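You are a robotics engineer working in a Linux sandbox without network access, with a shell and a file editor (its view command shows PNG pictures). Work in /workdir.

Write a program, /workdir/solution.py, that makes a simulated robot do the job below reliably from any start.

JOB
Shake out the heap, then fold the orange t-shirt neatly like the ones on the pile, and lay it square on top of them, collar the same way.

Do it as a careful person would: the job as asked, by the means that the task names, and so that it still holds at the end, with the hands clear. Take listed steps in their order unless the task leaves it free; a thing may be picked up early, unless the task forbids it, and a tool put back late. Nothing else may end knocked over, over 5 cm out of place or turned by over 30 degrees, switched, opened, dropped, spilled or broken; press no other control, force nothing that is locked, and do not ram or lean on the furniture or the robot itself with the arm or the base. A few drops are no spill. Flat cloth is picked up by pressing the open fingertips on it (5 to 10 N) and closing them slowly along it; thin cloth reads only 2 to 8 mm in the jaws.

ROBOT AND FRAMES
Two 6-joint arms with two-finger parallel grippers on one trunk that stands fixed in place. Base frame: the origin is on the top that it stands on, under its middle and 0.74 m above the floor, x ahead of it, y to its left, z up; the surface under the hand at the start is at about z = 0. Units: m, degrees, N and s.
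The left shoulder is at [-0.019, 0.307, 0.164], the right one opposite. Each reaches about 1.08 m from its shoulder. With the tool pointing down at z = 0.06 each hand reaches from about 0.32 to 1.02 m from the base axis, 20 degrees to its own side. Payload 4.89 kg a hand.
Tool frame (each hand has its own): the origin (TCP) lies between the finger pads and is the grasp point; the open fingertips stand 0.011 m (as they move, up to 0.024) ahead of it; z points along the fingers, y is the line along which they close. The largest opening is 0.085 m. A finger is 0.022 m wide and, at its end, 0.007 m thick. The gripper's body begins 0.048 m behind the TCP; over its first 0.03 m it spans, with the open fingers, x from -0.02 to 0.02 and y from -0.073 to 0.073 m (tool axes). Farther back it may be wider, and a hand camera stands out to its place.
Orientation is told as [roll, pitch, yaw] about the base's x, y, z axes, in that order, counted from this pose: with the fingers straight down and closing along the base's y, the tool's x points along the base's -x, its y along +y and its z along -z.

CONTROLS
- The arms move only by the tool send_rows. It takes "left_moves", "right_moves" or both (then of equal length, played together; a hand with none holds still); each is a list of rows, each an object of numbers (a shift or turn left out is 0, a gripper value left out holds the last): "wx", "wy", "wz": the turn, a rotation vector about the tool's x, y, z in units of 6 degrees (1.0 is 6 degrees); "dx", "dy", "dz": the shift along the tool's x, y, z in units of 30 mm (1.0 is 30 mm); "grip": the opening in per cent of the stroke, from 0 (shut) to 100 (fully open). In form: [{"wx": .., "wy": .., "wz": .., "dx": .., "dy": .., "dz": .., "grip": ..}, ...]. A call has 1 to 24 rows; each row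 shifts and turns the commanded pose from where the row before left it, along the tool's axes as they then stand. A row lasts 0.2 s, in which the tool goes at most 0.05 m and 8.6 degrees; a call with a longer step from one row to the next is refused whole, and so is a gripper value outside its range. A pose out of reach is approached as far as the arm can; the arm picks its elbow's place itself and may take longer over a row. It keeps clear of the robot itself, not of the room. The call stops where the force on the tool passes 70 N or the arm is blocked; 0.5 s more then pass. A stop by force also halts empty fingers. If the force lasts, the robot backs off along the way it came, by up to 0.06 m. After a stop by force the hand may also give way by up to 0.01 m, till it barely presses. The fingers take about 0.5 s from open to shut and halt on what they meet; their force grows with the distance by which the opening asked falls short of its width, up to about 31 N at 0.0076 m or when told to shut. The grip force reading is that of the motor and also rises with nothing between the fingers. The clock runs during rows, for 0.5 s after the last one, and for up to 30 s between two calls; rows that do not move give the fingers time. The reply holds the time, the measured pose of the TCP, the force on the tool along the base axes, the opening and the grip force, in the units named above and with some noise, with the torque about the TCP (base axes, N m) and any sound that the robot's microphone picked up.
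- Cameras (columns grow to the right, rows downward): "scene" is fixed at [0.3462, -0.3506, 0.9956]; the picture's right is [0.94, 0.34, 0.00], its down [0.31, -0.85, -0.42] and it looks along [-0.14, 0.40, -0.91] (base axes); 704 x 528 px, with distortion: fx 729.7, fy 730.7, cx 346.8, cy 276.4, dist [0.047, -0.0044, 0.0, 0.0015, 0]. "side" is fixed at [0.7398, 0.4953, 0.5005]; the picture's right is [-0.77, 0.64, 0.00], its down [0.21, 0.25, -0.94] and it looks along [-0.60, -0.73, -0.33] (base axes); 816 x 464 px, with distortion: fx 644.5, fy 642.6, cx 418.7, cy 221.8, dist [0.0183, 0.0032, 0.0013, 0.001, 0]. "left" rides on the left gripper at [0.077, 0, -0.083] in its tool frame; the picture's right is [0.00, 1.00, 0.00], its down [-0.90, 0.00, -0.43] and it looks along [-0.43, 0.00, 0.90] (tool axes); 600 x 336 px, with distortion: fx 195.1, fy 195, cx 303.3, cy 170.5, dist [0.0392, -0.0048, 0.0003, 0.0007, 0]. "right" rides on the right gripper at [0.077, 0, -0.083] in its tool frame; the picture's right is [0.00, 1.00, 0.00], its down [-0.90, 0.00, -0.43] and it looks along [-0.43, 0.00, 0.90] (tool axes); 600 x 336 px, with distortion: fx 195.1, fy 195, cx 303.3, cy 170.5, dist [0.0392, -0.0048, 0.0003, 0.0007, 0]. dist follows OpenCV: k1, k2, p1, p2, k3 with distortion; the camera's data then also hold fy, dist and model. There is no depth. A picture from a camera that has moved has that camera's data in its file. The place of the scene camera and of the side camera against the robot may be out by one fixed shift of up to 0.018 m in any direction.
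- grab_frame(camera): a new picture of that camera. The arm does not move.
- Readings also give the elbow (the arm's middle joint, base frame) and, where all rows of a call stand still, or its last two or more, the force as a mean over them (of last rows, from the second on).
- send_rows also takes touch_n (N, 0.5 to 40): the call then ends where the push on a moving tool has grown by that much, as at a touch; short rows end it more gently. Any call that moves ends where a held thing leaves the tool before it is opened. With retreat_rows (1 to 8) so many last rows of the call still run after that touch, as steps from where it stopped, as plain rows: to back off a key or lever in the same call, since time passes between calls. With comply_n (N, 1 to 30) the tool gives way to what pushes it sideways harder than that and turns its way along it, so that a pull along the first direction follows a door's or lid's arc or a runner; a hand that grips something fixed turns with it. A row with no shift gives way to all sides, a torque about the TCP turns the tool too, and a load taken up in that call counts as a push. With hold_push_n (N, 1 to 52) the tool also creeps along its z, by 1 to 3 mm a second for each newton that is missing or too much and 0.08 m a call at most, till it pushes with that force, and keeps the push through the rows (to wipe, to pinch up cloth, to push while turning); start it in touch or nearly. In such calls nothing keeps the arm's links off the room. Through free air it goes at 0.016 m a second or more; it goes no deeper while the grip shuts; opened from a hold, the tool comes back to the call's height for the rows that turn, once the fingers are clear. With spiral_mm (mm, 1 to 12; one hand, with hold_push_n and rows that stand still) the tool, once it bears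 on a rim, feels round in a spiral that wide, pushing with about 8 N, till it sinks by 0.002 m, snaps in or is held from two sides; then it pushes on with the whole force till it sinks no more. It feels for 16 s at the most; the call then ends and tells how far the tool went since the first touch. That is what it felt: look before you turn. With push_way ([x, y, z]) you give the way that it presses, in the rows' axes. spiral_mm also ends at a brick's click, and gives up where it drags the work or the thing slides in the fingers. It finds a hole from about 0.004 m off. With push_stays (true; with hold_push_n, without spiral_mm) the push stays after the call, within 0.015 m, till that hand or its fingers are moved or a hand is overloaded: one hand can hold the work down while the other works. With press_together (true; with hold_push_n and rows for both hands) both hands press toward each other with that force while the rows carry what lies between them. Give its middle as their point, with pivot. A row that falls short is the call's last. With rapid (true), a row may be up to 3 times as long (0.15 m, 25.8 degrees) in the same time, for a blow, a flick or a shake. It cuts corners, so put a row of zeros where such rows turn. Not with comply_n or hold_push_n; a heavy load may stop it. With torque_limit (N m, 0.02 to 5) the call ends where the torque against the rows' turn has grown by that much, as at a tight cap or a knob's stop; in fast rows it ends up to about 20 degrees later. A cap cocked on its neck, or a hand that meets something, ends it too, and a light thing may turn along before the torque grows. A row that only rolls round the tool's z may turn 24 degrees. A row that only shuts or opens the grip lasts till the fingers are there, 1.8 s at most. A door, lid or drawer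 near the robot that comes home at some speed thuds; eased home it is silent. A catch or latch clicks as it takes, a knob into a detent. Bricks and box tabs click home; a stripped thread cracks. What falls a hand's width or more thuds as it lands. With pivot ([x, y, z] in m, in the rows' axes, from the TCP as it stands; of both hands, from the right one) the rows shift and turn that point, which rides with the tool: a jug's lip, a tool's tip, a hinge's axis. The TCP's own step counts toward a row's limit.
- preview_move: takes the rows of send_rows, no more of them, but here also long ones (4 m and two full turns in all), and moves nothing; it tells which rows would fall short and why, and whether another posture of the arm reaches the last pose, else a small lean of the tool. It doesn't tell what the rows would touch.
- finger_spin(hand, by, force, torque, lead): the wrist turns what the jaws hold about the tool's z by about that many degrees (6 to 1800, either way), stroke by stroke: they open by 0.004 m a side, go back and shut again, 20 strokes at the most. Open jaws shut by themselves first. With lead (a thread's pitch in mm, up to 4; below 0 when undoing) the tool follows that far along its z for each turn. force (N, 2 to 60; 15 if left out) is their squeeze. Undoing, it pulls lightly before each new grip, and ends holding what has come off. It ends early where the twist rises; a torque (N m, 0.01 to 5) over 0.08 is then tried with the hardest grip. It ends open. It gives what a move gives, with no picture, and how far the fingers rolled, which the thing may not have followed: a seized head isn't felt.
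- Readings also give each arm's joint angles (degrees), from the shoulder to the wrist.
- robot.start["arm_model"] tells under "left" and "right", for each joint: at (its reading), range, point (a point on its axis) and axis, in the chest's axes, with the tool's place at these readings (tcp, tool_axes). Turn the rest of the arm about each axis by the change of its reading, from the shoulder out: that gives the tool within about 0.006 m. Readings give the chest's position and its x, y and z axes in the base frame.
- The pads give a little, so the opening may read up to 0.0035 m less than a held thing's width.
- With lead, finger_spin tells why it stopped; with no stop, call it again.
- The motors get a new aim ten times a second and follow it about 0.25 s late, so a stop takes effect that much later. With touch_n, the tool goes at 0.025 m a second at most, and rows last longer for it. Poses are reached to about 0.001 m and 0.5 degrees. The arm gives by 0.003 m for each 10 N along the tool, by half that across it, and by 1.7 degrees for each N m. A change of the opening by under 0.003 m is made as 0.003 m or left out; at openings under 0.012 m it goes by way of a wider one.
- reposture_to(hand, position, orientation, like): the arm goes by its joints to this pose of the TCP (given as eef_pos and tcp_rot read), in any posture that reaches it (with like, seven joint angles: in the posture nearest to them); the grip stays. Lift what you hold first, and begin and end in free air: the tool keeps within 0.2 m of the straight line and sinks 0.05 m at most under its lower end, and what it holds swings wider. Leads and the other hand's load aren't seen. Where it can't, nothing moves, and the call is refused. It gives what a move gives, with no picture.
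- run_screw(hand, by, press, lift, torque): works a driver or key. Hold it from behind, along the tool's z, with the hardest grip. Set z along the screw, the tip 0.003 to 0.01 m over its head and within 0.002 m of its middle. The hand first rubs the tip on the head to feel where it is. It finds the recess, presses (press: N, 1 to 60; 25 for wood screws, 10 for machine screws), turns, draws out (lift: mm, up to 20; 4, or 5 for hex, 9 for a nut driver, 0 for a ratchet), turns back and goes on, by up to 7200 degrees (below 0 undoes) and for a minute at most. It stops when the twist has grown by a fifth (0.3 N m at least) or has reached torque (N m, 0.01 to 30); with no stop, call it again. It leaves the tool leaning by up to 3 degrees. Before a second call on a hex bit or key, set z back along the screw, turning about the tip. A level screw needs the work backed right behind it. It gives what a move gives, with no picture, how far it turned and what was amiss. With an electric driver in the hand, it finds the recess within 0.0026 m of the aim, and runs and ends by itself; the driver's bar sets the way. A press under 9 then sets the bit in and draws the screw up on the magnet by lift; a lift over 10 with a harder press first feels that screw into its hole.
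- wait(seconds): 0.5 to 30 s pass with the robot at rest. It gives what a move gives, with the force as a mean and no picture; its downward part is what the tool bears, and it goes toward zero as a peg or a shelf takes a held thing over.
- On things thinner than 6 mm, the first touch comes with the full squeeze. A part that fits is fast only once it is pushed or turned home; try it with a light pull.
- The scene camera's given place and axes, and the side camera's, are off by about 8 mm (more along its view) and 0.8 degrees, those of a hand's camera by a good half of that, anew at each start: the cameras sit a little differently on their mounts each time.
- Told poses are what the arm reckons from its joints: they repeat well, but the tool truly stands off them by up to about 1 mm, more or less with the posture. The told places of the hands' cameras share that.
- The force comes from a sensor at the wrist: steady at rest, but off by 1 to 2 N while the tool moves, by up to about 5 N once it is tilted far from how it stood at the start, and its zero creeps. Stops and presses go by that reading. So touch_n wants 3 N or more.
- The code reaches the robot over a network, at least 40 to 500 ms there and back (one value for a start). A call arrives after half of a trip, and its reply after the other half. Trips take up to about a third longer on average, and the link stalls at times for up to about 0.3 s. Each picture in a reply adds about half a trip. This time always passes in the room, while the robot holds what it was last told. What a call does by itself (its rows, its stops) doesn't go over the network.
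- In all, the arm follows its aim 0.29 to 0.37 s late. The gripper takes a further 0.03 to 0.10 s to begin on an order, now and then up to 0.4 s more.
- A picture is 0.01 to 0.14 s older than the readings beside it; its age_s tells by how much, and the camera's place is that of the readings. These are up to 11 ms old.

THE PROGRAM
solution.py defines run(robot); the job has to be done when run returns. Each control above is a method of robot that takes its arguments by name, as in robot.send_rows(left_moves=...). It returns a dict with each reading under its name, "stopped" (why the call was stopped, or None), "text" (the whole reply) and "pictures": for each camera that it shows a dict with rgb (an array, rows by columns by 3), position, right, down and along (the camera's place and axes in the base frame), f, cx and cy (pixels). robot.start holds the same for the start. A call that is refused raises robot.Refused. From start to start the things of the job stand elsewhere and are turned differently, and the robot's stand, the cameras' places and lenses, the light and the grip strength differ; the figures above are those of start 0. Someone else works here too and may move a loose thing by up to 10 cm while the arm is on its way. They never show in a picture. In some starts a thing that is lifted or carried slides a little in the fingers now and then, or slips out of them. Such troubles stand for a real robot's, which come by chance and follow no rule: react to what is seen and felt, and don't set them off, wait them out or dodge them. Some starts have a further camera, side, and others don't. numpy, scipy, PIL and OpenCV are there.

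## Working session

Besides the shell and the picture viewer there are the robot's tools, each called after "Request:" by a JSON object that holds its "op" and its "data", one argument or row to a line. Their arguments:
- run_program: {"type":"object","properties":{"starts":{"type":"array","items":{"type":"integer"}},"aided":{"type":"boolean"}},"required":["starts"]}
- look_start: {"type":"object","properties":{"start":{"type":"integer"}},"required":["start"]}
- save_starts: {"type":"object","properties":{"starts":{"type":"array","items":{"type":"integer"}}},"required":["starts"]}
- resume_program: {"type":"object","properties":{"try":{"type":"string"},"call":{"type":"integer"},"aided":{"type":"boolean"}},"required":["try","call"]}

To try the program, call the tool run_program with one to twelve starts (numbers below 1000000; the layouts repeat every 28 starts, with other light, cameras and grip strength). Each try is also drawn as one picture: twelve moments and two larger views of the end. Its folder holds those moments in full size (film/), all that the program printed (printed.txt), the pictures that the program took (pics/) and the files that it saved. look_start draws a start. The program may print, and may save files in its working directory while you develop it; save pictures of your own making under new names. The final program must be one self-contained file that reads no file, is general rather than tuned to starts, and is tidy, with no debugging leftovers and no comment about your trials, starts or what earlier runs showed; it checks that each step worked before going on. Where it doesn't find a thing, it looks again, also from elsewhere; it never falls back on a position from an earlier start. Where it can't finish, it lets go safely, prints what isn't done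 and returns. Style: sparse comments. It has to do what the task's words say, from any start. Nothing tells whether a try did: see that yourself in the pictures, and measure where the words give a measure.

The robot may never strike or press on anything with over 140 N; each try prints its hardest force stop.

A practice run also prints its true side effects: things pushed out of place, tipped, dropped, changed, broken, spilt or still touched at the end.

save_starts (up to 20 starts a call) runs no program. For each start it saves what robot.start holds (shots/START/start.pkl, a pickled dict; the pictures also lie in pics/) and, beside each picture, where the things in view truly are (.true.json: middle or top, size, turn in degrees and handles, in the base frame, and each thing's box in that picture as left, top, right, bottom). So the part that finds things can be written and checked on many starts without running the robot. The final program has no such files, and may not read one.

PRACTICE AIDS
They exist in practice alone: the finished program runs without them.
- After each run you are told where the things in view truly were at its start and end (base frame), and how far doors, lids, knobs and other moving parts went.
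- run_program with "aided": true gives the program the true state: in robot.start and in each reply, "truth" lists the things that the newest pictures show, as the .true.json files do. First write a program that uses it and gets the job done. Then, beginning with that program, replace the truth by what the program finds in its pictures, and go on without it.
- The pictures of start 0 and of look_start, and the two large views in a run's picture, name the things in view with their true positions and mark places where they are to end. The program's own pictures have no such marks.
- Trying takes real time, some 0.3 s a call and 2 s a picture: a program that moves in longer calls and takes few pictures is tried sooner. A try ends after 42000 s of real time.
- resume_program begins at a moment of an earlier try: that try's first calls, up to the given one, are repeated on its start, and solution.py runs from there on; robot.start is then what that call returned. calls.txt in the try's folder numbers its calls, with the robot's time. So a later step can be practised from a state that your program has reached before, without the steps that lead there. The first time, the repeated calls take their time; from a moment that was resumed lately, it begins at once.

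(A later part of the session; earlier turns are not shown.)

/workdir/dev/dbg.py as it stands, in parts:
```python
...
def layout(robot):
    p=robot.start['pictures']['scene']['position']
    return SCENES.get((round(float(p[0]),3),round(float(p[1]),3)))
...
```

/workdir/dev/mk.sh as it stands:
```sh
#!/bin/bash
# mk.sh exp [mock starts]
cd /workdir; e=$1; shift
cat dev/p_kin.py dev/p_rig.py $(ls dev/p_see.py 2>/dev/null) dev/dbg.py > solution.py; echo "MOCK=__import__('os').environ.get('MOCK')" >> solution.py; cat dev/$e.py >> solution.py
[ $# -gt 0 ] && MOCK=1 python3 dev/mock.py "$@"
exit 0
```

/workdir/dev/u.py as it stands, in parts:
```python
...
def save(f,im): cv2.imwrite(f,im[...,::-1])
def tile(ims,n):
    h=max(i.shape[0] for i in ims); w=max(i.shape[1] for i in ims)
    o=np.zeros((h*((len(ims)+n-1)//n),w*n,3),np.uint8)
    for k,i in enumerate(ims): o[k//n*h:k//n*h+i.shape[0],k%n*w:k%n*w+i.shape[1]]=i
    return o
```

Request:
{"op": "run_program", "data": {
  "starts": [1,24,2,5],
  "aided": true
}}

```text
start 1: the program ran to its end; ended at 69 s after 34 calls; force stops 0; side effects: visitor tee is still touched; picture: runs/005_start1/film.png
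truly, at the start (base frame, m): orange t-shirt middle [0.22, -0.123, 0.044], its own corners (two of the hem, then the upper outer ends) [[0.28, -0.051, 0.004], [0.225, -0.144, 0.002], [0.188, 0.022, 0.012], [0.311, -0.116, 0.001]], the middle of its top edge [0.12, -0.178, 0.005], 12% lying open; folded orange t-shirt middle [0.548, -0.406, 0.029], turned -34.0 degrees; folded orange t-shirt middle [0.541, -0.397, 0.009], turned -37.0 degrees
truly, at the end (base frame, m): orange t-shirt middle [0.469, -0.314, 0.22], its own corners (two of the hem, then the upper outer ends) [[0.389, -0.27, 0.001], [0.485, -0.381, 0.078], [0.436, -0.389, 0.591], [0.487, -0.229, 0.01]], the middle of its top edge [0.428, -0.409, 0.244], 11% lying open
0.521, -0.028, 0.699]] [0.448, -0.105, 0.739] open 0.09 top 1.031
dist 0.34993692288753986
 12 send4 t=29.4 r=404  |l 0.420 -0.000 1.000 F-5.8,-1.5,4.9 o8.0 |r 0.428 -0.137 0.755 F-1.9,0.3,-0.2 o3.2
 13 send8 rapid t=32.3 r=449  |l 0.452 0.150 0.601 F0.0,-0.2,-0.3 o8.0 |r 0.449 -0.150 0.600 F0.0,0.3,-0.3 o3.2
 14 grab_frame side
 15 send3 rapid t=35.2 r=487  |l 0.452 0.150 0.601 F-0.2,-0.4,0.7 o84.8 |r 0.449 -0.149 0.600 F-0.1,0.4,-1.4 o3.2
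 16 send13 rapid t=39.0 r=527  |l 0.499 0.500 0.599 F-0.1,-0.4,0.5 o84.8 |r 0.420 -0.000 0.860 F-3.2,0.0,-1.5 o3.2
 17 send14 rapid t=42.9 r=567  |l 0.620 0.421 0.420 F-0.3,-2.6,5.6 o84.8 |r 0.420 0.001 1.000 F-4.2,-1.1,-1.4 o3.2
 18 grab_frame left
      T [[0.363, 0.003, 0.294], [0.469, -0.057, 0.523], [0.427, 0.009, 0.988], [0.472, 0.021, 0.37]] [0.409, -0.022, 0.694] open 0.07 top 1.026
 19 grab_frame side
lowest 0 [0.363 0.004 0.294]
 20 send6 rapid t=46.9 r=607  |l 0.287 0.109 0.308 F-2.1,-1.3,3.6 o84.8 |r 0.420 0.000 1.000 F-4.3,-1.2,-0.8 o3.2
 21 grab_frame left
      T [[0.362, 0.004, 0.294], [0.468, -0.058, 0.523], [0.427, 0.008, 0.988], [0.472, 0.02, 0.371]] [0.408, -0.023, 0.694] open 0.07 top 1.026
 22 send6 t=51.4 r=659  |l 0.365 -0.001 0.308 F-2.5,-1.4,3.6 o0.0 |r 0.420 0.001 1.000 F-4.2,-1.1,-1.2 o3.2
 23 grab_frame left
      T [[0.375, -0.036, 0.297], [0.479, -0.055, 0.523], [0.427, 0.009, 0.988], [0.473, 0.022, 0.37]] [0.415, -0.027, 0.693] open 0.07 top 1.026
dist 0.6940165415896079
 24 send7 t=54.8 r=707  |l 0.394 0.080 0.409 F0.3,-0.5,-0.1 o0.0 |r 0.420 0.001 1.000 F-4.4,-1.1,-1.1 o3.2
 25 send9 rapid t=57.8 r=743  |l 0.450 0.307 0.599 F-0.2,-0.4,-0.2 o0.0 |r 0.451 -0.306 0.600 F0.2,0.1,-1.0 o3.2
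 26 grab_frame side
 27 send3 t=60.2 r=775  |l 0.450 0.327 0.601 F0.2,-0.9,0.1 o0.0 |r 0.451 -0.327 0.600 F0.2,0.6,-0.9 o3.2
 28 send3 t=62.0 r=796  |l 0.451 0.347 0.600 F-0.2,-0.2,0.1 o0.0 |r 0.450 -0.347 0.601 F-0.7,0.2,-0.8 o3.2
 29 send3 t=63.8 r=817  |l 0.450 0.367 0.600 F0.0,-0.1,0.5 o0.0 |r 0.451 -0.367 0.600 F-0.4,0.4,-1.2 o3.2
 30 send3 t=65.6 r=836  |l 0.449 0.387 0.600 F0.3,-0.8,0.4 o0.0 |r 0.450 -0.388 0.600 F-0.1,1.3,-1.2 o3.2
 31 grab_frame left
      T [[0.389, -0.27, 0.001], [0.486, -0.381, 0.079], [0.436, -0.389, 0.591], [0.487, -0.229, 0.01]] [0.428, -0.41, 0.244] open 0.11 top 0.629
 32 grab_frame right
      T [[0.389, -0.27, 0.001], [0.485, -0.381, 0.078], [0.436, -0.389, 0.591], [0.487, -0.229, 0.01]] [0.427, -0.408, 0.244] open 0.11 top 0.629
 33 grab_frame side
 34 grab_frame scene

start 24: the program ran to its end; ended at 50 s after 34 calls; force stops 0; side effects: visitor tee is still touched; picture: runs/005_start24/film.png
truly, at the start (base frame, m): orange t-shirt middle [0.22, -0.123, 0.044], its own corners (two of the hem, then the upper outer ends) [[0.28, -0.051, 0.004], [0.225, -0.144, 0.002], [0.188, 0.022, 0.012], [0.311, -0.116, 0.001]], the middle of its top edge [0.12, -0.178, 0.005], 12% lying open; folded orange t-shirt middle [0.577, -0.398, 0.029], turned -35.0 degrees; folded orange t-shirt middle [0.57, -0.388, 0.009], turned -37.0 degrees
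truly, at the end (base frame, m): orange t-shirt middle [0.466, 0.02, 0.434], its own corners (two of the hem, then the upper outer ends) [[0.45, -0.416, 0.581], [0.492, -0.064, 0.269], [0.45, 0.409, 0.551], [0.44, -0.108, 0.145]], the middle of its top edge [0.462, 0.23, 0.288], 13% lying open
 [0.389, 0.0, 0.501], [0.424, -0.004, 1.0], [0.389, 0.003, 0.37]] [0.507, 0.006, 0.71] open 0.07 top 1.028
dist 0.7165783278888638
 12 send7 t=22.4 r=252  |l 0.420 0.000 1.000 F3.3,4.2,1.0 o4.0 |r 0.528 -0.140 0.391 F-0.2,0.1,0.5 o1.9
 13 send8 rapid t=24.7 r=283  |l 0.449 0.150 0.600 F0.3,0.7,-0.3 o4.0 |r 0.450 -0.150 0.600 F-0.3,-0.2,-0.3 o1.9
 14 grab_frame side
 15 send3 rapid t=26.7 r=306  |l 0.450 0.150 0.600 F0.1,0.7,0.2 o85.3 |r 0.450 -0.150 0.599 F-0.3,-0.4,-0.7 o1.9
 16 send13 rapid t=30.1 r=335  |l 0.500 0.500 0.600 F0.6,1.2,0.3 o85.3 |r 0.418 -0.001 0.861 F3.3,1.5,-0.9 o1.9
 17 send14 rapid t=33.6 r=363  |l 0.621 0.420 0.420 F0.6,4.6,3.5 o85.3 |r 0.421 0.000 1.000 F4.3,2.1,-1.6 o1.9
 18 grab_frame left
      T [[0.434, 0.015, 1.003], [0.366, 0.04, 0.565], [0.505, 0.102, 0.243], [0.402, -0.013, 0.468]] [0.453, 0.0, 0.314] open 0.07 top 1.025
 19 grab_frame side
lowest 2 [0.505 0.103 0.243]
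 20 send6 rapid t=35.9 r=382  |l 0.399 0.178 0.259 F1.2,0.8,-0.2 o85.3 |r 0.421 0.001 1.000 F4.2,1.9,-1.1 o1.9
 21 grab_frame left
      T [[0.433, 0.015, 1.003], [0.363, 0.043, 0.566], [0.502, 0.105, 0.243], [0.398, -0.01, 0.468]] [0.448, 0.004, 0.314] open 0.07 top 1.025
 22 send6 t=39.1 r=411  |l 0.506 0.101 0.258 F1.6,0.8,0.0 o1.5 |r 0.421 0.000 1.000 F3.9,2.1,-1.2 o1.9
 23 grab_frame left
      T [[0.434, 0.015, 1.003], [0.373, 0.061, 0.567], [0.552, 0.084, 0.249], [0.392, 0.005, 0.467]] [0.446, -0.004, 0.314] open 0.07 top 1.025
dist 0.7539958686889471
 24 send7 t=41.3 r=442  |l 0.536 0.182 0.358 F0.3,0.1,0.1 o0.9 |r 0.421 0.000 1.000 F4.5,2.1,-1.2 o1.9
 25 send9 rapid t=43.8 r=464  |l 0.451 0.336 0.600 F0.0,0.2,-0.6 o0.3 |r 0.448 -0.338 0.601 F-0.7,0.2,0.0 o1.9
 26 grab_frame side
 27 send3 t=45.2 r=476  |l 0.450 0.357 0.600 F0.4,-0.3,-0.3 o0.3 |r 0.450 -0.356 0.600 F0.0,0.4,-0.6 o1.9
 28 send3 t=46.5 r=485  |l 0.450 0.377 0.600 F0.0,-0.2,-0.5 o0.3 |r 0.451 -0.377 0.600 F0.1,1.3,0.1 o1.9
 29 send3 t=47.7 r=493  |l 0.450 0.397 0.600 F0.4,-0.9,0.1 o0.3 |r 0.450 -0.397 0.601 F0.2,1.9,0.1 o1.9
 30 send3 t=49.0 r=501  |l 0.450 0.416 0.601 F0.9,-3.0,-0.1 o0.3 |r 0.449 -0.416 0.600 F0.3,3.2,-0.2 o1.9
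 31 grab_frame left
      T [[0.45, -0.416, 0.581], [0.491, -0.064, 0.27], [0.45, 0.409, 0.551], [0.439, -0.108, 0.145]] [0.462, 0.23, 0.288] open 0.13 top 0.589
 32 grab_frame right
      T [[0.45, -0.416, 0.581], [0.491, -0.064, 0.269], [0.45, 0.409, 0.551], [0.44, -0.108, 0.144]] [0.463, 0.23, 0.288] open 0.13 top 0.589
 33 grab_frame side
 34 grab_frame scene

start 2: the program crashed; ended at 9 s after 6 calls; force stops 0; side effects: none; picture: runs/005_start2/film.png
truly, at the start (base frame, m): orange t-shirt middle [0.22, -0.052, 0.044], its own corners (two of the hem, then the upper outer ends) [[0.28, 0.02, 0.004], [0.225, -0.073, 0.002], [0.188, 0.093, 0.012], [0.311, -0.046, 0.001]], the middle of its top edge [0.12, -0.108, 0.005], 12% lying open; folded orange t-shirt middle [0.589, -0.248, 0.029], turned -30.0 degrees; folded orange t-shirt middle [0.585, -0.243, 0.009], turned -32.0 degrees
truly, at the end (base frame, m): orange t-shirt middle [0.205, -0.061, 0.037], its own corners (two of the hem, then the upper outer ends) [[0.283, 0.019, 0.003], [0.198, -0.068, 0.001], [0.167, 0.098, 0.013], [0.311, -0.054, 0.001]], the middle of its top edge [0.097, -0.102, 0.003], 13% lying open; folded orange t-shirt middle [0.589, -0.248, 0.029], turned -30.0 degrees; folded orange t-shirt middle [0.585, -0.243, 0.009], turned -32.0 degrees
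layout 2
  1 send6 rapid t=1.9 r=2  |l 0.120 -0.107 0.201 F-0.4,0.1,0.1 o85.3 |r 0.610 -0.393 0.347 F-0.3,0.1,0.3 o85.3
  2 send4 t=3.5 r=17  |l 0.120 -0.108 0.024 F1.5,-0.6,12.9 o86.4 |r 0.610 -0.392 0.347 F-0.6,-0.1,0.4 o85.3
  3 send3 t=6.0 r=74  |l 0.118 -0.109 0.026 F-3.2,-0.4,17.1 o25.1 |r 0.610 -0.393 0.347 F-0.1,-0.1,0.7 o85.3
  4 send14 rapid t=8.0 r=104 stopped in row 6 (left hand): the held thing left the tool; the commanded pose is now the measured one |l 0.251 -0.061 0.449 F-0.1,0.1,-1.1 o0.0 |r 0.610 -0.392 0.347 F-0.3,0.0,0.5 o85.3
      X ['stopped in row 6 (left hand): the held thing left the tool; the commanded pose is now the measured one']
  5 grab_frame right
      T [[0.283, 0.019, 0.003], [0.198, -0.068, 0.001], [0.167, 0.098, 0.013], [0.311, -0.054, 0.001]] [0.097, -0.102, 0.003] open 0.13 top 0.132
  6 grab_frame side
lowest 1 [ 0.198 -0.068  0.001]
Traceback (most recent call last):
  File "solution.py", line 398, in run
    rig.travel({o:(t-.13*d,R)},avoid=av); rig.look(o)
    ~~~~~~~~~~^^^^^^^^^^^^^^^^^^^^^^^^^^
  File "solution.py", line 278, in travel
    raise Failed("pose out of reach")
<run_path>.Failed: pose out of reach

start 5: the program ran to its end; ended at 50 s after 34 calls; force stops 0; side effects: visitor tee is still touched; picture: runs/005_start5/film.png
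truly, at the start (base frame, m): orange t-shirt middle [0.22, -0.123, 0.044], its own corners (two of the hem, then the upper outer ends) [[0.28, -0.051, 0.004], [0.225, -0.144, 0.002], [0.188, 0.022, 0.012], [0.311, -0.116, 0.001]], the middle of its top edge [0.12, -0.178, 0.005], 12% lying open; folded orange t-shirt middle [0.593, -0.359, 0.029], turned -23.0 degrees; folded orange t-shirt middle [0.594, -0.361, 0.009], turned -25.0 degrees
truly, at the end (base frame, m): orange t-shirt middle [0.457, -0.322, 0.212], its own corners (two of the hem, then the upper outer ends) [[0.339, -0.278, 0.001], [0.394, -0.362, 0.075], [0.457, -0.395, 0.57], [0.441, -0.289, 0.001]], the middle of its top edge [0.519, -0.433, 0.23], 10% lying open
nd8 rapid t=23.2 r=402  |l 0.450 0.151 0.601 F0.0,0.0,-0.2 o9.9 |r 0.450 -0.150 0.600 F0.3,0.4,0.1 o2.3
 14 grab_frame side
 15 send3 rapid t=25.1 r=431  |l 0.450 0.151 0.601 F-0.4,0.4,0.6 o85.1 |r 0.450 -0.150 0.600 F0.5,0.4,-1.1 o2.3
 16 send13 rapid t=28.7 r=472  |l 0.499 0.500 0.600 F-0.5,0.4,0.3 o85.1 |r 0.419 -0.001 0.860 F3.4,-0.1,-4.0 o2.3
 17 send14 rapid t=32.3 r=512  |l 0.620 0.420 0.421 F-0.9,-0.3,0.7 o85.1 |r 0.421 0.000 1.000 F5.8,-1.2,-5.8 o2.3
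 18 grab_frame left
      T [[0.354, -0.032, 0.292], [0.492, -0.048, 0.52], [0.442, 0.016, 1.007], [0.441, 0.079, 0.368]] [0.518, -0.034, 0.683] open 0.08 top 1.026
 19 grab_frame side
lowest 0 [ 0.356 -0.028  0.292]
 20 send6 rapid t=34.9 r=542  |l 0.285 0.081 0.305 F-0.7,1.4,2.0 o85.1 |r 0.421 0.000 1.000 F5.5,-0.8,-5.6 o2.3
 21 grab_frame left
      T [[0.35, -0.029, 0.292], [0.49, -0.051, 0.52], [0.442, 0.016, 1.007], [0.443, 0.079, 0.367]] [0.517, -0.036, 0.683] open 0.08 top 1.025
 22 send6 t=38.1 r=578  |l 0.353 -0.034 0.307 F-1.3,0.7,1.5 o0.7 |r 0.421 0.000 1.000 F5.4,-0.8,-5.4 o2.3
 23 grab_frame left
      T [[0.363, -0.068, 0.297], [0.499, -0.046, 0.52], [0.442, 0.016, 1.007], [0.436, 0.071, 0.366]] [0.524, -0.029, 0.684] open 0.08 top 1.025
dist 0.6975605350075361
 24 send7 t=40.5 r=619  |l 0.383 0.047 0.407 F-0.6,-0.3,0.0 o0.7 |r 0.421 0.000 1.000 F5.4,-0.7,-5.3 o2.3
 25 send9 rapid t=43.0 r=655 stopped in row 8 (left hand): the held thing left the tool; the commanded pose is now the measured one |l 0.441 0.273 0.574 F0.0,-0.1,-0.2 o0.0 |r 0.446 -0.266 0.653 F0.1,0.1,-1.5 o2.3
      X ['stopped in row 8 (left hand): the held thing left the tool; the commanded pose is now the measured one']
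 26 grab_frame side
 27 send4 t=44.8 r=678  |l 0.450 0.329 0.600 F-0.3,-0.3,0.1 o0.0 |r 0.450 -0.329 0.601 F0.2,0.2,-0.4 o2.3
 28 send3 t=46.2 r=694  |l 0.450 0.348 0.600 F-0.6,-0.2,0.5 o0.0 |r 0.450 -0.349 0.600 F0.4,0.2,-1.0 o2.3
 29 send3 t=47.6 r=711  |l 0.450 0.368 0.601 F-0.4,0.2,0.5 o0.0 |r 0.450 -0.368 0.600 F0.2,0.4,-1.0 o2.3
 30 send3 t=49.0 r=727  |l 0.450 0.390 0.600 F0.0,-0.1,0.1 o0.0 |r 0.450 -0.389 0.600 F0.1,0.1,-1.3 o2.3
 31 grab_frame left
      T [[0.339, -0.278, 0.001], [0.396, -0.363, 0.075], [0.457, -0.395, 0.57], [0.441, -0.289, 0.001]] [0.525, -0.423, 0.23] open 0.1 top 0.619
 32 grab_frame right
      T [[0.339, -0.278, 0.002], [0.397, -0.364, 0.075], [0.457, -0.395, 0.57], [0.441, -0.289, 0.001]] [0.527, -0.423, 0.23] open 0.1 top 0.619
 33 grab_frame side
 34 grab_frame scene
```

```bash
cd /workdir; ls runs runs/005_start24/pics | head -50; cat > dev/show.py <<'E'
import sys
from u import *
# show.py out ncols scale files...
out,n,sc=sys.argv[1],int(sys.argv[2]),float(sys.argv[3]); ims=[]
for f in sys.argv[4:]:
    im=cv2.imread(f)[...,::-1]; k=sc*336/im.shape[0] if sc>0 else -sc
    im=cv2.resize(im,None,fx=k,fy=k,interpolation=cv2.INTER_AREA if k<1 else cv2.INTER_CUBIC)
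    t=f.split('/'); cv2.putText(im,(t[1].split('_')[-1] if len(t)>2 else '')+' '+t[-1][:-4],(4,16),0,.5,(255,255,0),1); ims.append(im)
save('v/'+out+'.jpg',tile(ims,n))
E
python3 dev/show.py a 3 1 $(ls runs/005_start24/pics/0[0-9][0-9]_*.png | grep -v /000_); head -22 runs/005_start1/printed.txt | cut -c1-200; head -18 runs/005_start5/printed.txt | cut -c1-200
```

```text
runs:
002_start1
004_start1
005_start1
005_start2
005_start24
005_start5

runs/005_start24/pics:
000_left.json
000_left.png
000_right.json
000_right.png
000_scene.json
000_scene.png
000_side.json
000_side.png
008_right.json
008_right.png
009_side.json
009_side.png
011_right.json
011_right.png
014_right.json
014_right.png
017_side.json
017_side.png
023_left.json
023_left.png
024_side.json
024_side.png
026_left.json
026_left.png
029_left.json
029_left.png
032_side.json
032_side.png
038_left.json
038_left.png
039_right.json
039_right.png
040_side.json
040_side.png
041_scene.json
041_scene.png
layout 1
  1 send4 rapid t=2.0 r=1  |l 0.250 -0.143 0.200 F0.3,-0.4,-0.1 o85.2 |r 0.391 -0.524 0.274 F0.0,-0.1,0.1 o85.2
  2 send2 t=3.6 r=9  |l 0.250 -0.143 0.116 F-0.5,0.0,0.2 o85.2 |r 0.391 -0.524 0.274 F0.0,0.0,0.2 o85.2
  3 send3 t=7.2 r=71  |l 0.250 -0.143 0.115 F-0.1,-0.2,0.1 o8.0 |r 0.391 -0.524 0.274 F-0.1,-0.3,-0.2 o85.2
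  4 send13 rapid t=11.0 r=126  |l 0.421 0.004 0.930 F-4.9,-1.3,3.9 o8.0 |r 0.391 -0.525 0.274 F0.4,-0.2,0.3 o85.2
  5 send14 rapid t=14.9 r=177  |l 0.420 -0.000 1.000 F-5.5,-0.8,4.4 o8.0 |r 0.620 -0.420 0.420 F-2.5,2.2,-2.0 o85.2
  6 grab_frame right
      T [[0.494, -0.014, 0.769], [0.421, -0.006, 0.641], [0.395, -0.07, 0.64], [0.525, -0.03, 0.699]] [0.448, -0.109, 0.74] open 0.09 top 1.031
  7 grab_frame side
lowest 2 [ 0.4   -0.066  0.639]
  8 send5 rapid t=18.5 r=230  |l 0.420 -0.001 1.000 F-6.1,-1.0,4.9 o8.0 |r 0.312 -0.162 0.656 F-3.3,0.0,0.0 o85.2
  9 grab_frame right
      T [[0.493, -0.012, 0.769], [0.422, -0.001, 0.641], [0.395, -0.061, 0.639], [0.52, -0.03, 0.699]] [0.446, -0.107, 0.739] open 0.09 top 1.031
 10 send6 t=26.8 r=360  |l 0.420 -0.000 1.000 F-6.1,-1.0,4.3 o8.0 |r 0.398 -0.056 0.655 F-3.1,-0.1,0.1 o3.2
 11 grab_frame right
      T [[0.494, -0.01, 0.769], [0.421, 0.004, 0.642], [0.397, -0.057, 0.639], [0.521, -0.028, 0.699]] [0.448, -0.105, 0.739] open 0.09 top 1.031
dist 0.34993692288753986
 12 send4 t=29.4 r=404  |l 0.420 -0.000 1.000 F-5.8,-1.5,4.9 o8.0 |r 0.428 -0.137 0.755 F-1.9,0.3,-0.2 o3.2
 13 send8 rapid t=32.3 r=449  |l 0.452 0.150 0.601 F0.0,-0.2,-0.3 o8.0 |r 0.449 -0.150 0.600 F0.0,0.3,-0.3 o3.2
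 14 grab_frame side
 15 send3 rapid t=35.2 r=487  |l 0.452 0.150 0.601 F-0.2,-0.4,0.7 o84.8 |r 0.449 -0.149 0.600 F-0.1,0.4,-1.4 o3.2
 16 send13 rapid t=39.0 r=527  |l 0.499 0.500 0.599 F-0.1,-0.4,0.5 o84.8 |r 0.420 -0.000 0.860 F-3.2,0.0,-1.5 o3.2
layout 5
  1 send4 rapid t=1.6 r=1  |l 0.290 -0.123 0.200 F1.0,0.2,-0.1 o85.1 |r 0.515 -0.568 0.275 F-0.1,0.1,-0.1 o85.1
  2 send3 t=3.0 r=13  |l 0.290 -0.123 0.070 F-0.5,-0.2,1.3 o85.1 |r 0.515 -0.568 0.275 F-0.1,0.0,0.1 o85.1
  3 send3 t=6.0 r=80  |l 0.289 -0.123 0.071 F-0.5,-0.6,1.4 o10.6 |r 0.515 -0.568 0.275 F0.2,0.0,0.0 o85.1
  4 send13 rapid t=9.5 r=143  |l 0.417 -0.002 0.930 F-2.0,1.2,1.0 o9.9 |r 0.515 -0.568 0.275 F0.3,0.2,-0.1 o85.1
  5 send14 rapid t=13.1 r=203  |l 0.421 0.001 1.000 F-2.5,2.0,1.0 o9.9 |r 0.620 -0.420 0.420 F4.8,0.6,-0.3 o85.1
  6 grab_frame right
      T [[0.48, -0.031, 0.824], [0.44, -0.056, 0.705], [0.472, -0.034, 0.604], [0.515, -0.018, 0.77]] [0.477, -0.102, 0.758] open 0.08 top 1.042
  7 grab_frame side
lowest 2 [ 0.481 -0.051  0.603]
  8 send6 rapid t=15.4 r=246  |l 0.421 0.000 0.999 F-2.5,1.2,1.2 o9.9 |r 0.384 -0.138 0.619 F2.5,-0.1,-2.2 o85.1
  9 grab_frame right
      T [[0.479, -0.035, 0.823], [0.439, -0.062, 0.706], [0.478, -0.053, 0.603], [0.513, -0.021, 0.769]] [0.474, -0.108, 0.758] open 0.08 top 1.041
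 10 send6 t=18.8 r=311  |l 0.421 -0.000 1.000 F-2.3,1.5,0.7 o9.9 |r 0.481 -0.049 0.619 F2.5,-0.2,-2.5 o2.3
 11 grab_frame right
      T [[0.489, -0.027, 0.825], [0.446, -0.05, 0.704], [0.507, -0.033, 0.605], [0.524, -0.017, 0.771]] [0.486, -0.101, 0.758] open 0.07 top 1.042
dist 0.38854447621861776
 12 send4 t=20.6 r=348  |l 0.421 -0.000 1.000 F-2.3,1.6,1.3 o9.9 |r 0.511 -0.130 0.719 F1.4,0.0,-1.7 o2.3
```

View /workdir/v/a.jpg

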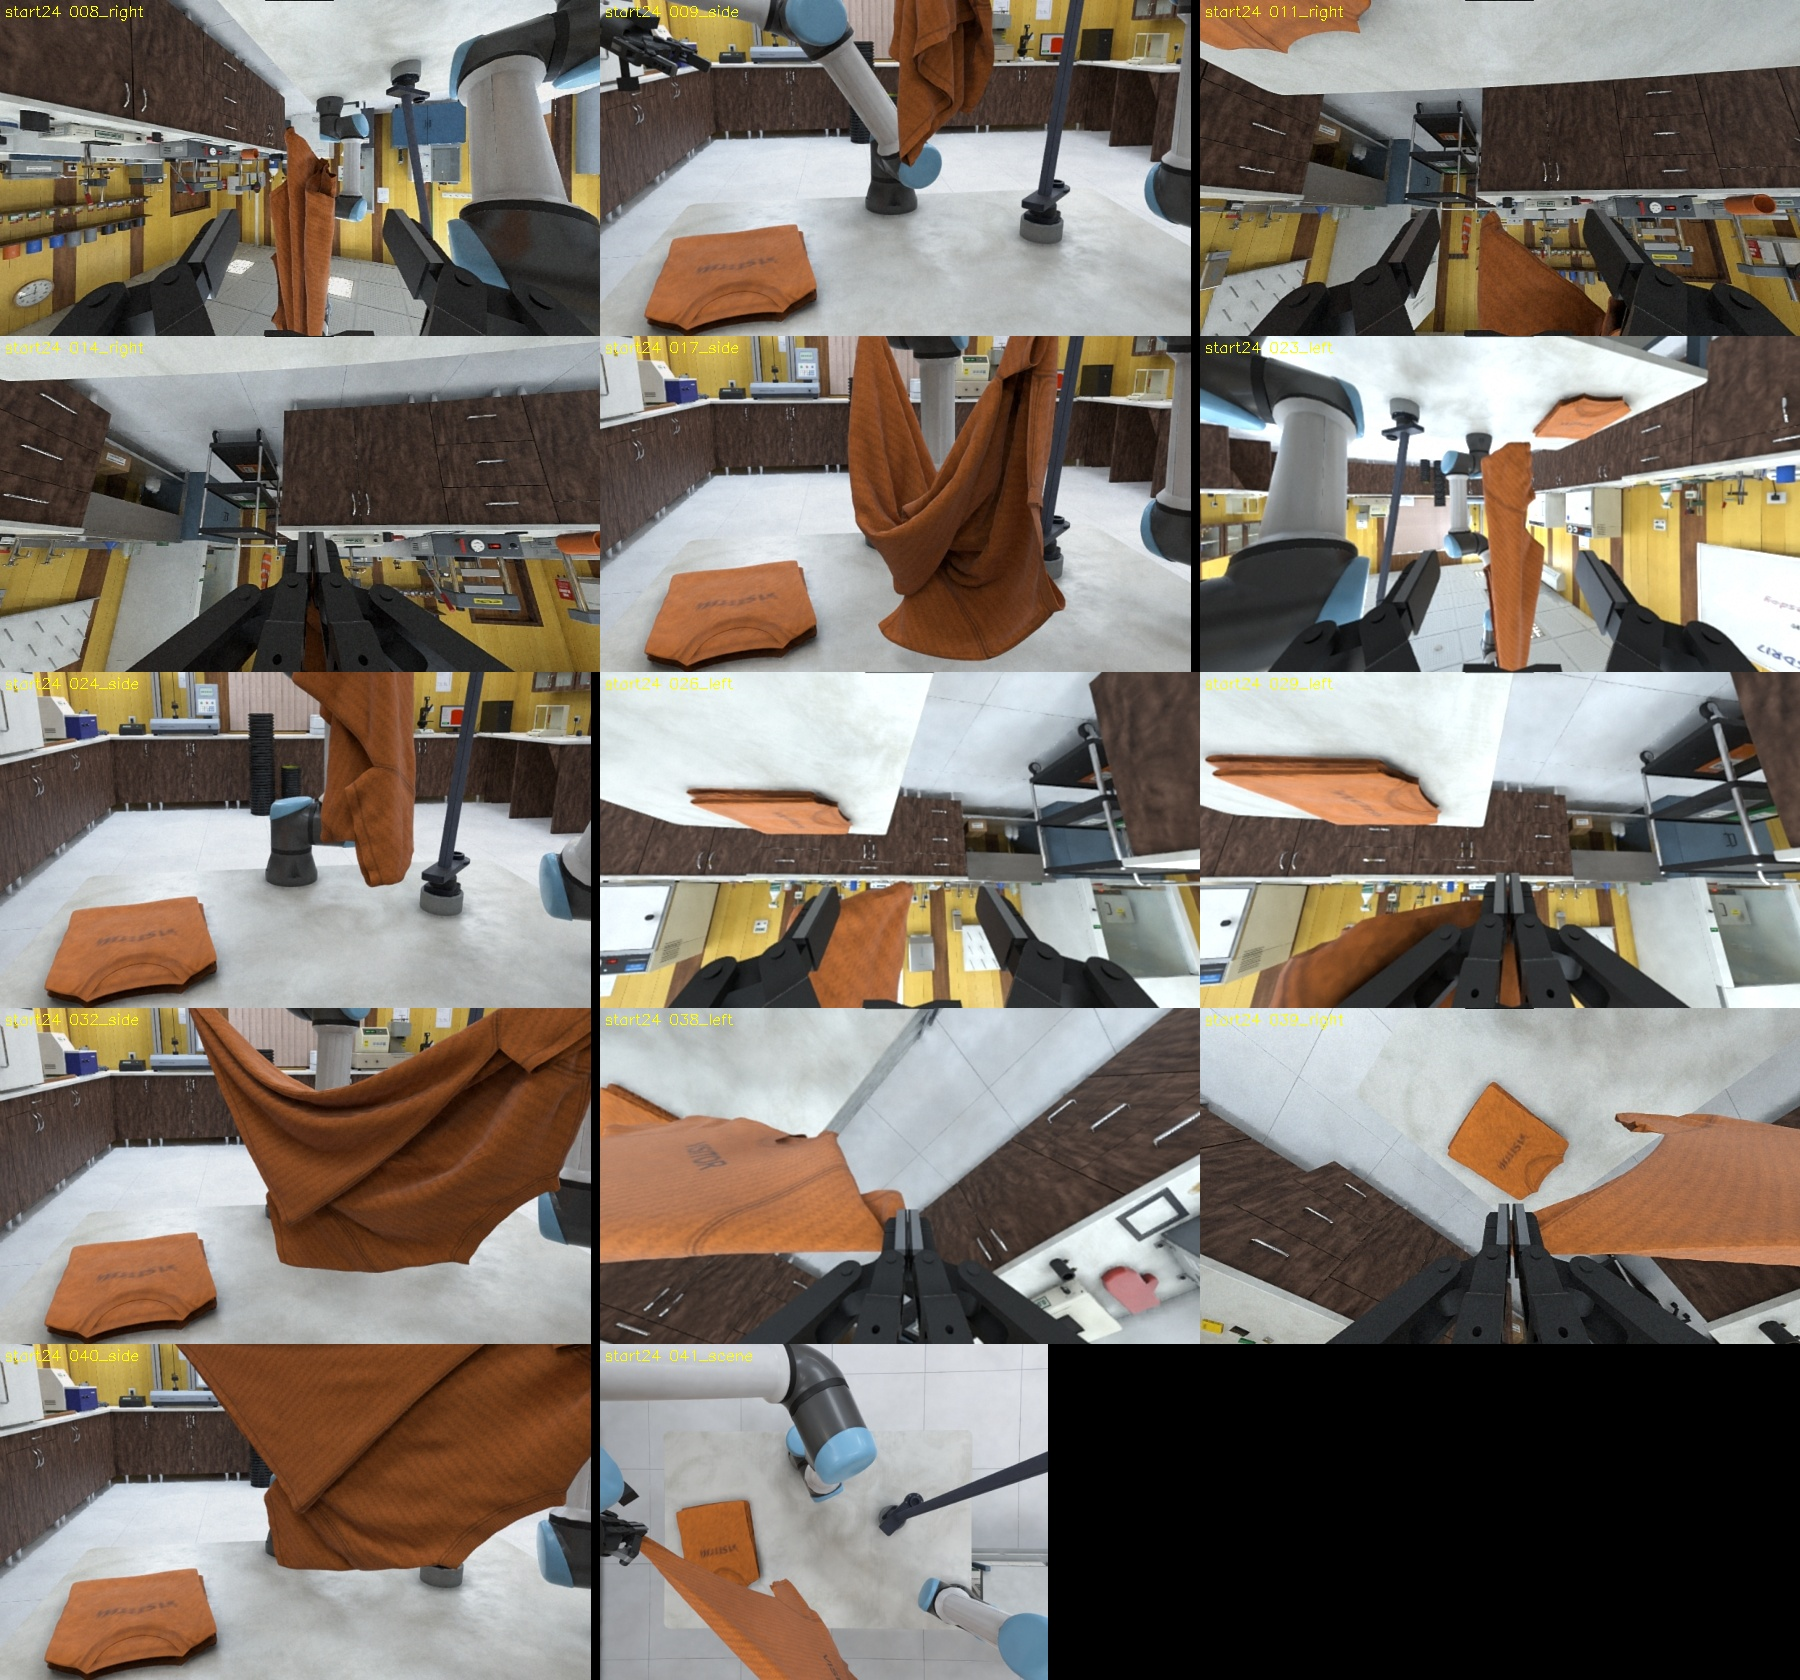

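```bash
cd /workdir
cat > dev/o3.py <<'E'
from u import *
ims=[]
fs=['runs/005_start24/pics/023_left.png','runs/005_start24/pics/039_right.png','runs/005_start24/pics/038_left.png','shots/6/pics/000_right.png','shots/3/pics/000_right.png','shots/3/pics/000_scene.png','shots/27/pics/000_right.png','shots/2/pics/000_left.png']
for f in fs:
    im=cv2.imread(f)[...,::-1]; im=cv2.resize(im,None,fx=250/im.shape[0],fy=250/im.shape[0],interpolation=cv2.INTER_AREA)
    r,g,b=np.moveaxis(im.astype(float),2,0)
    a=(r-b)/(r+b+40); c=(r-g)/(r+g+40)
    ims+= [im,cv2.applyColorMap(np.clip(a*400,0,255).astype('u1'),cv2.COLORMAP_JET)[...,::-1],]
save('v/a.jpg',tile(ims,4))
E
python3 dev/o3.py
```

```text
(no output)
```

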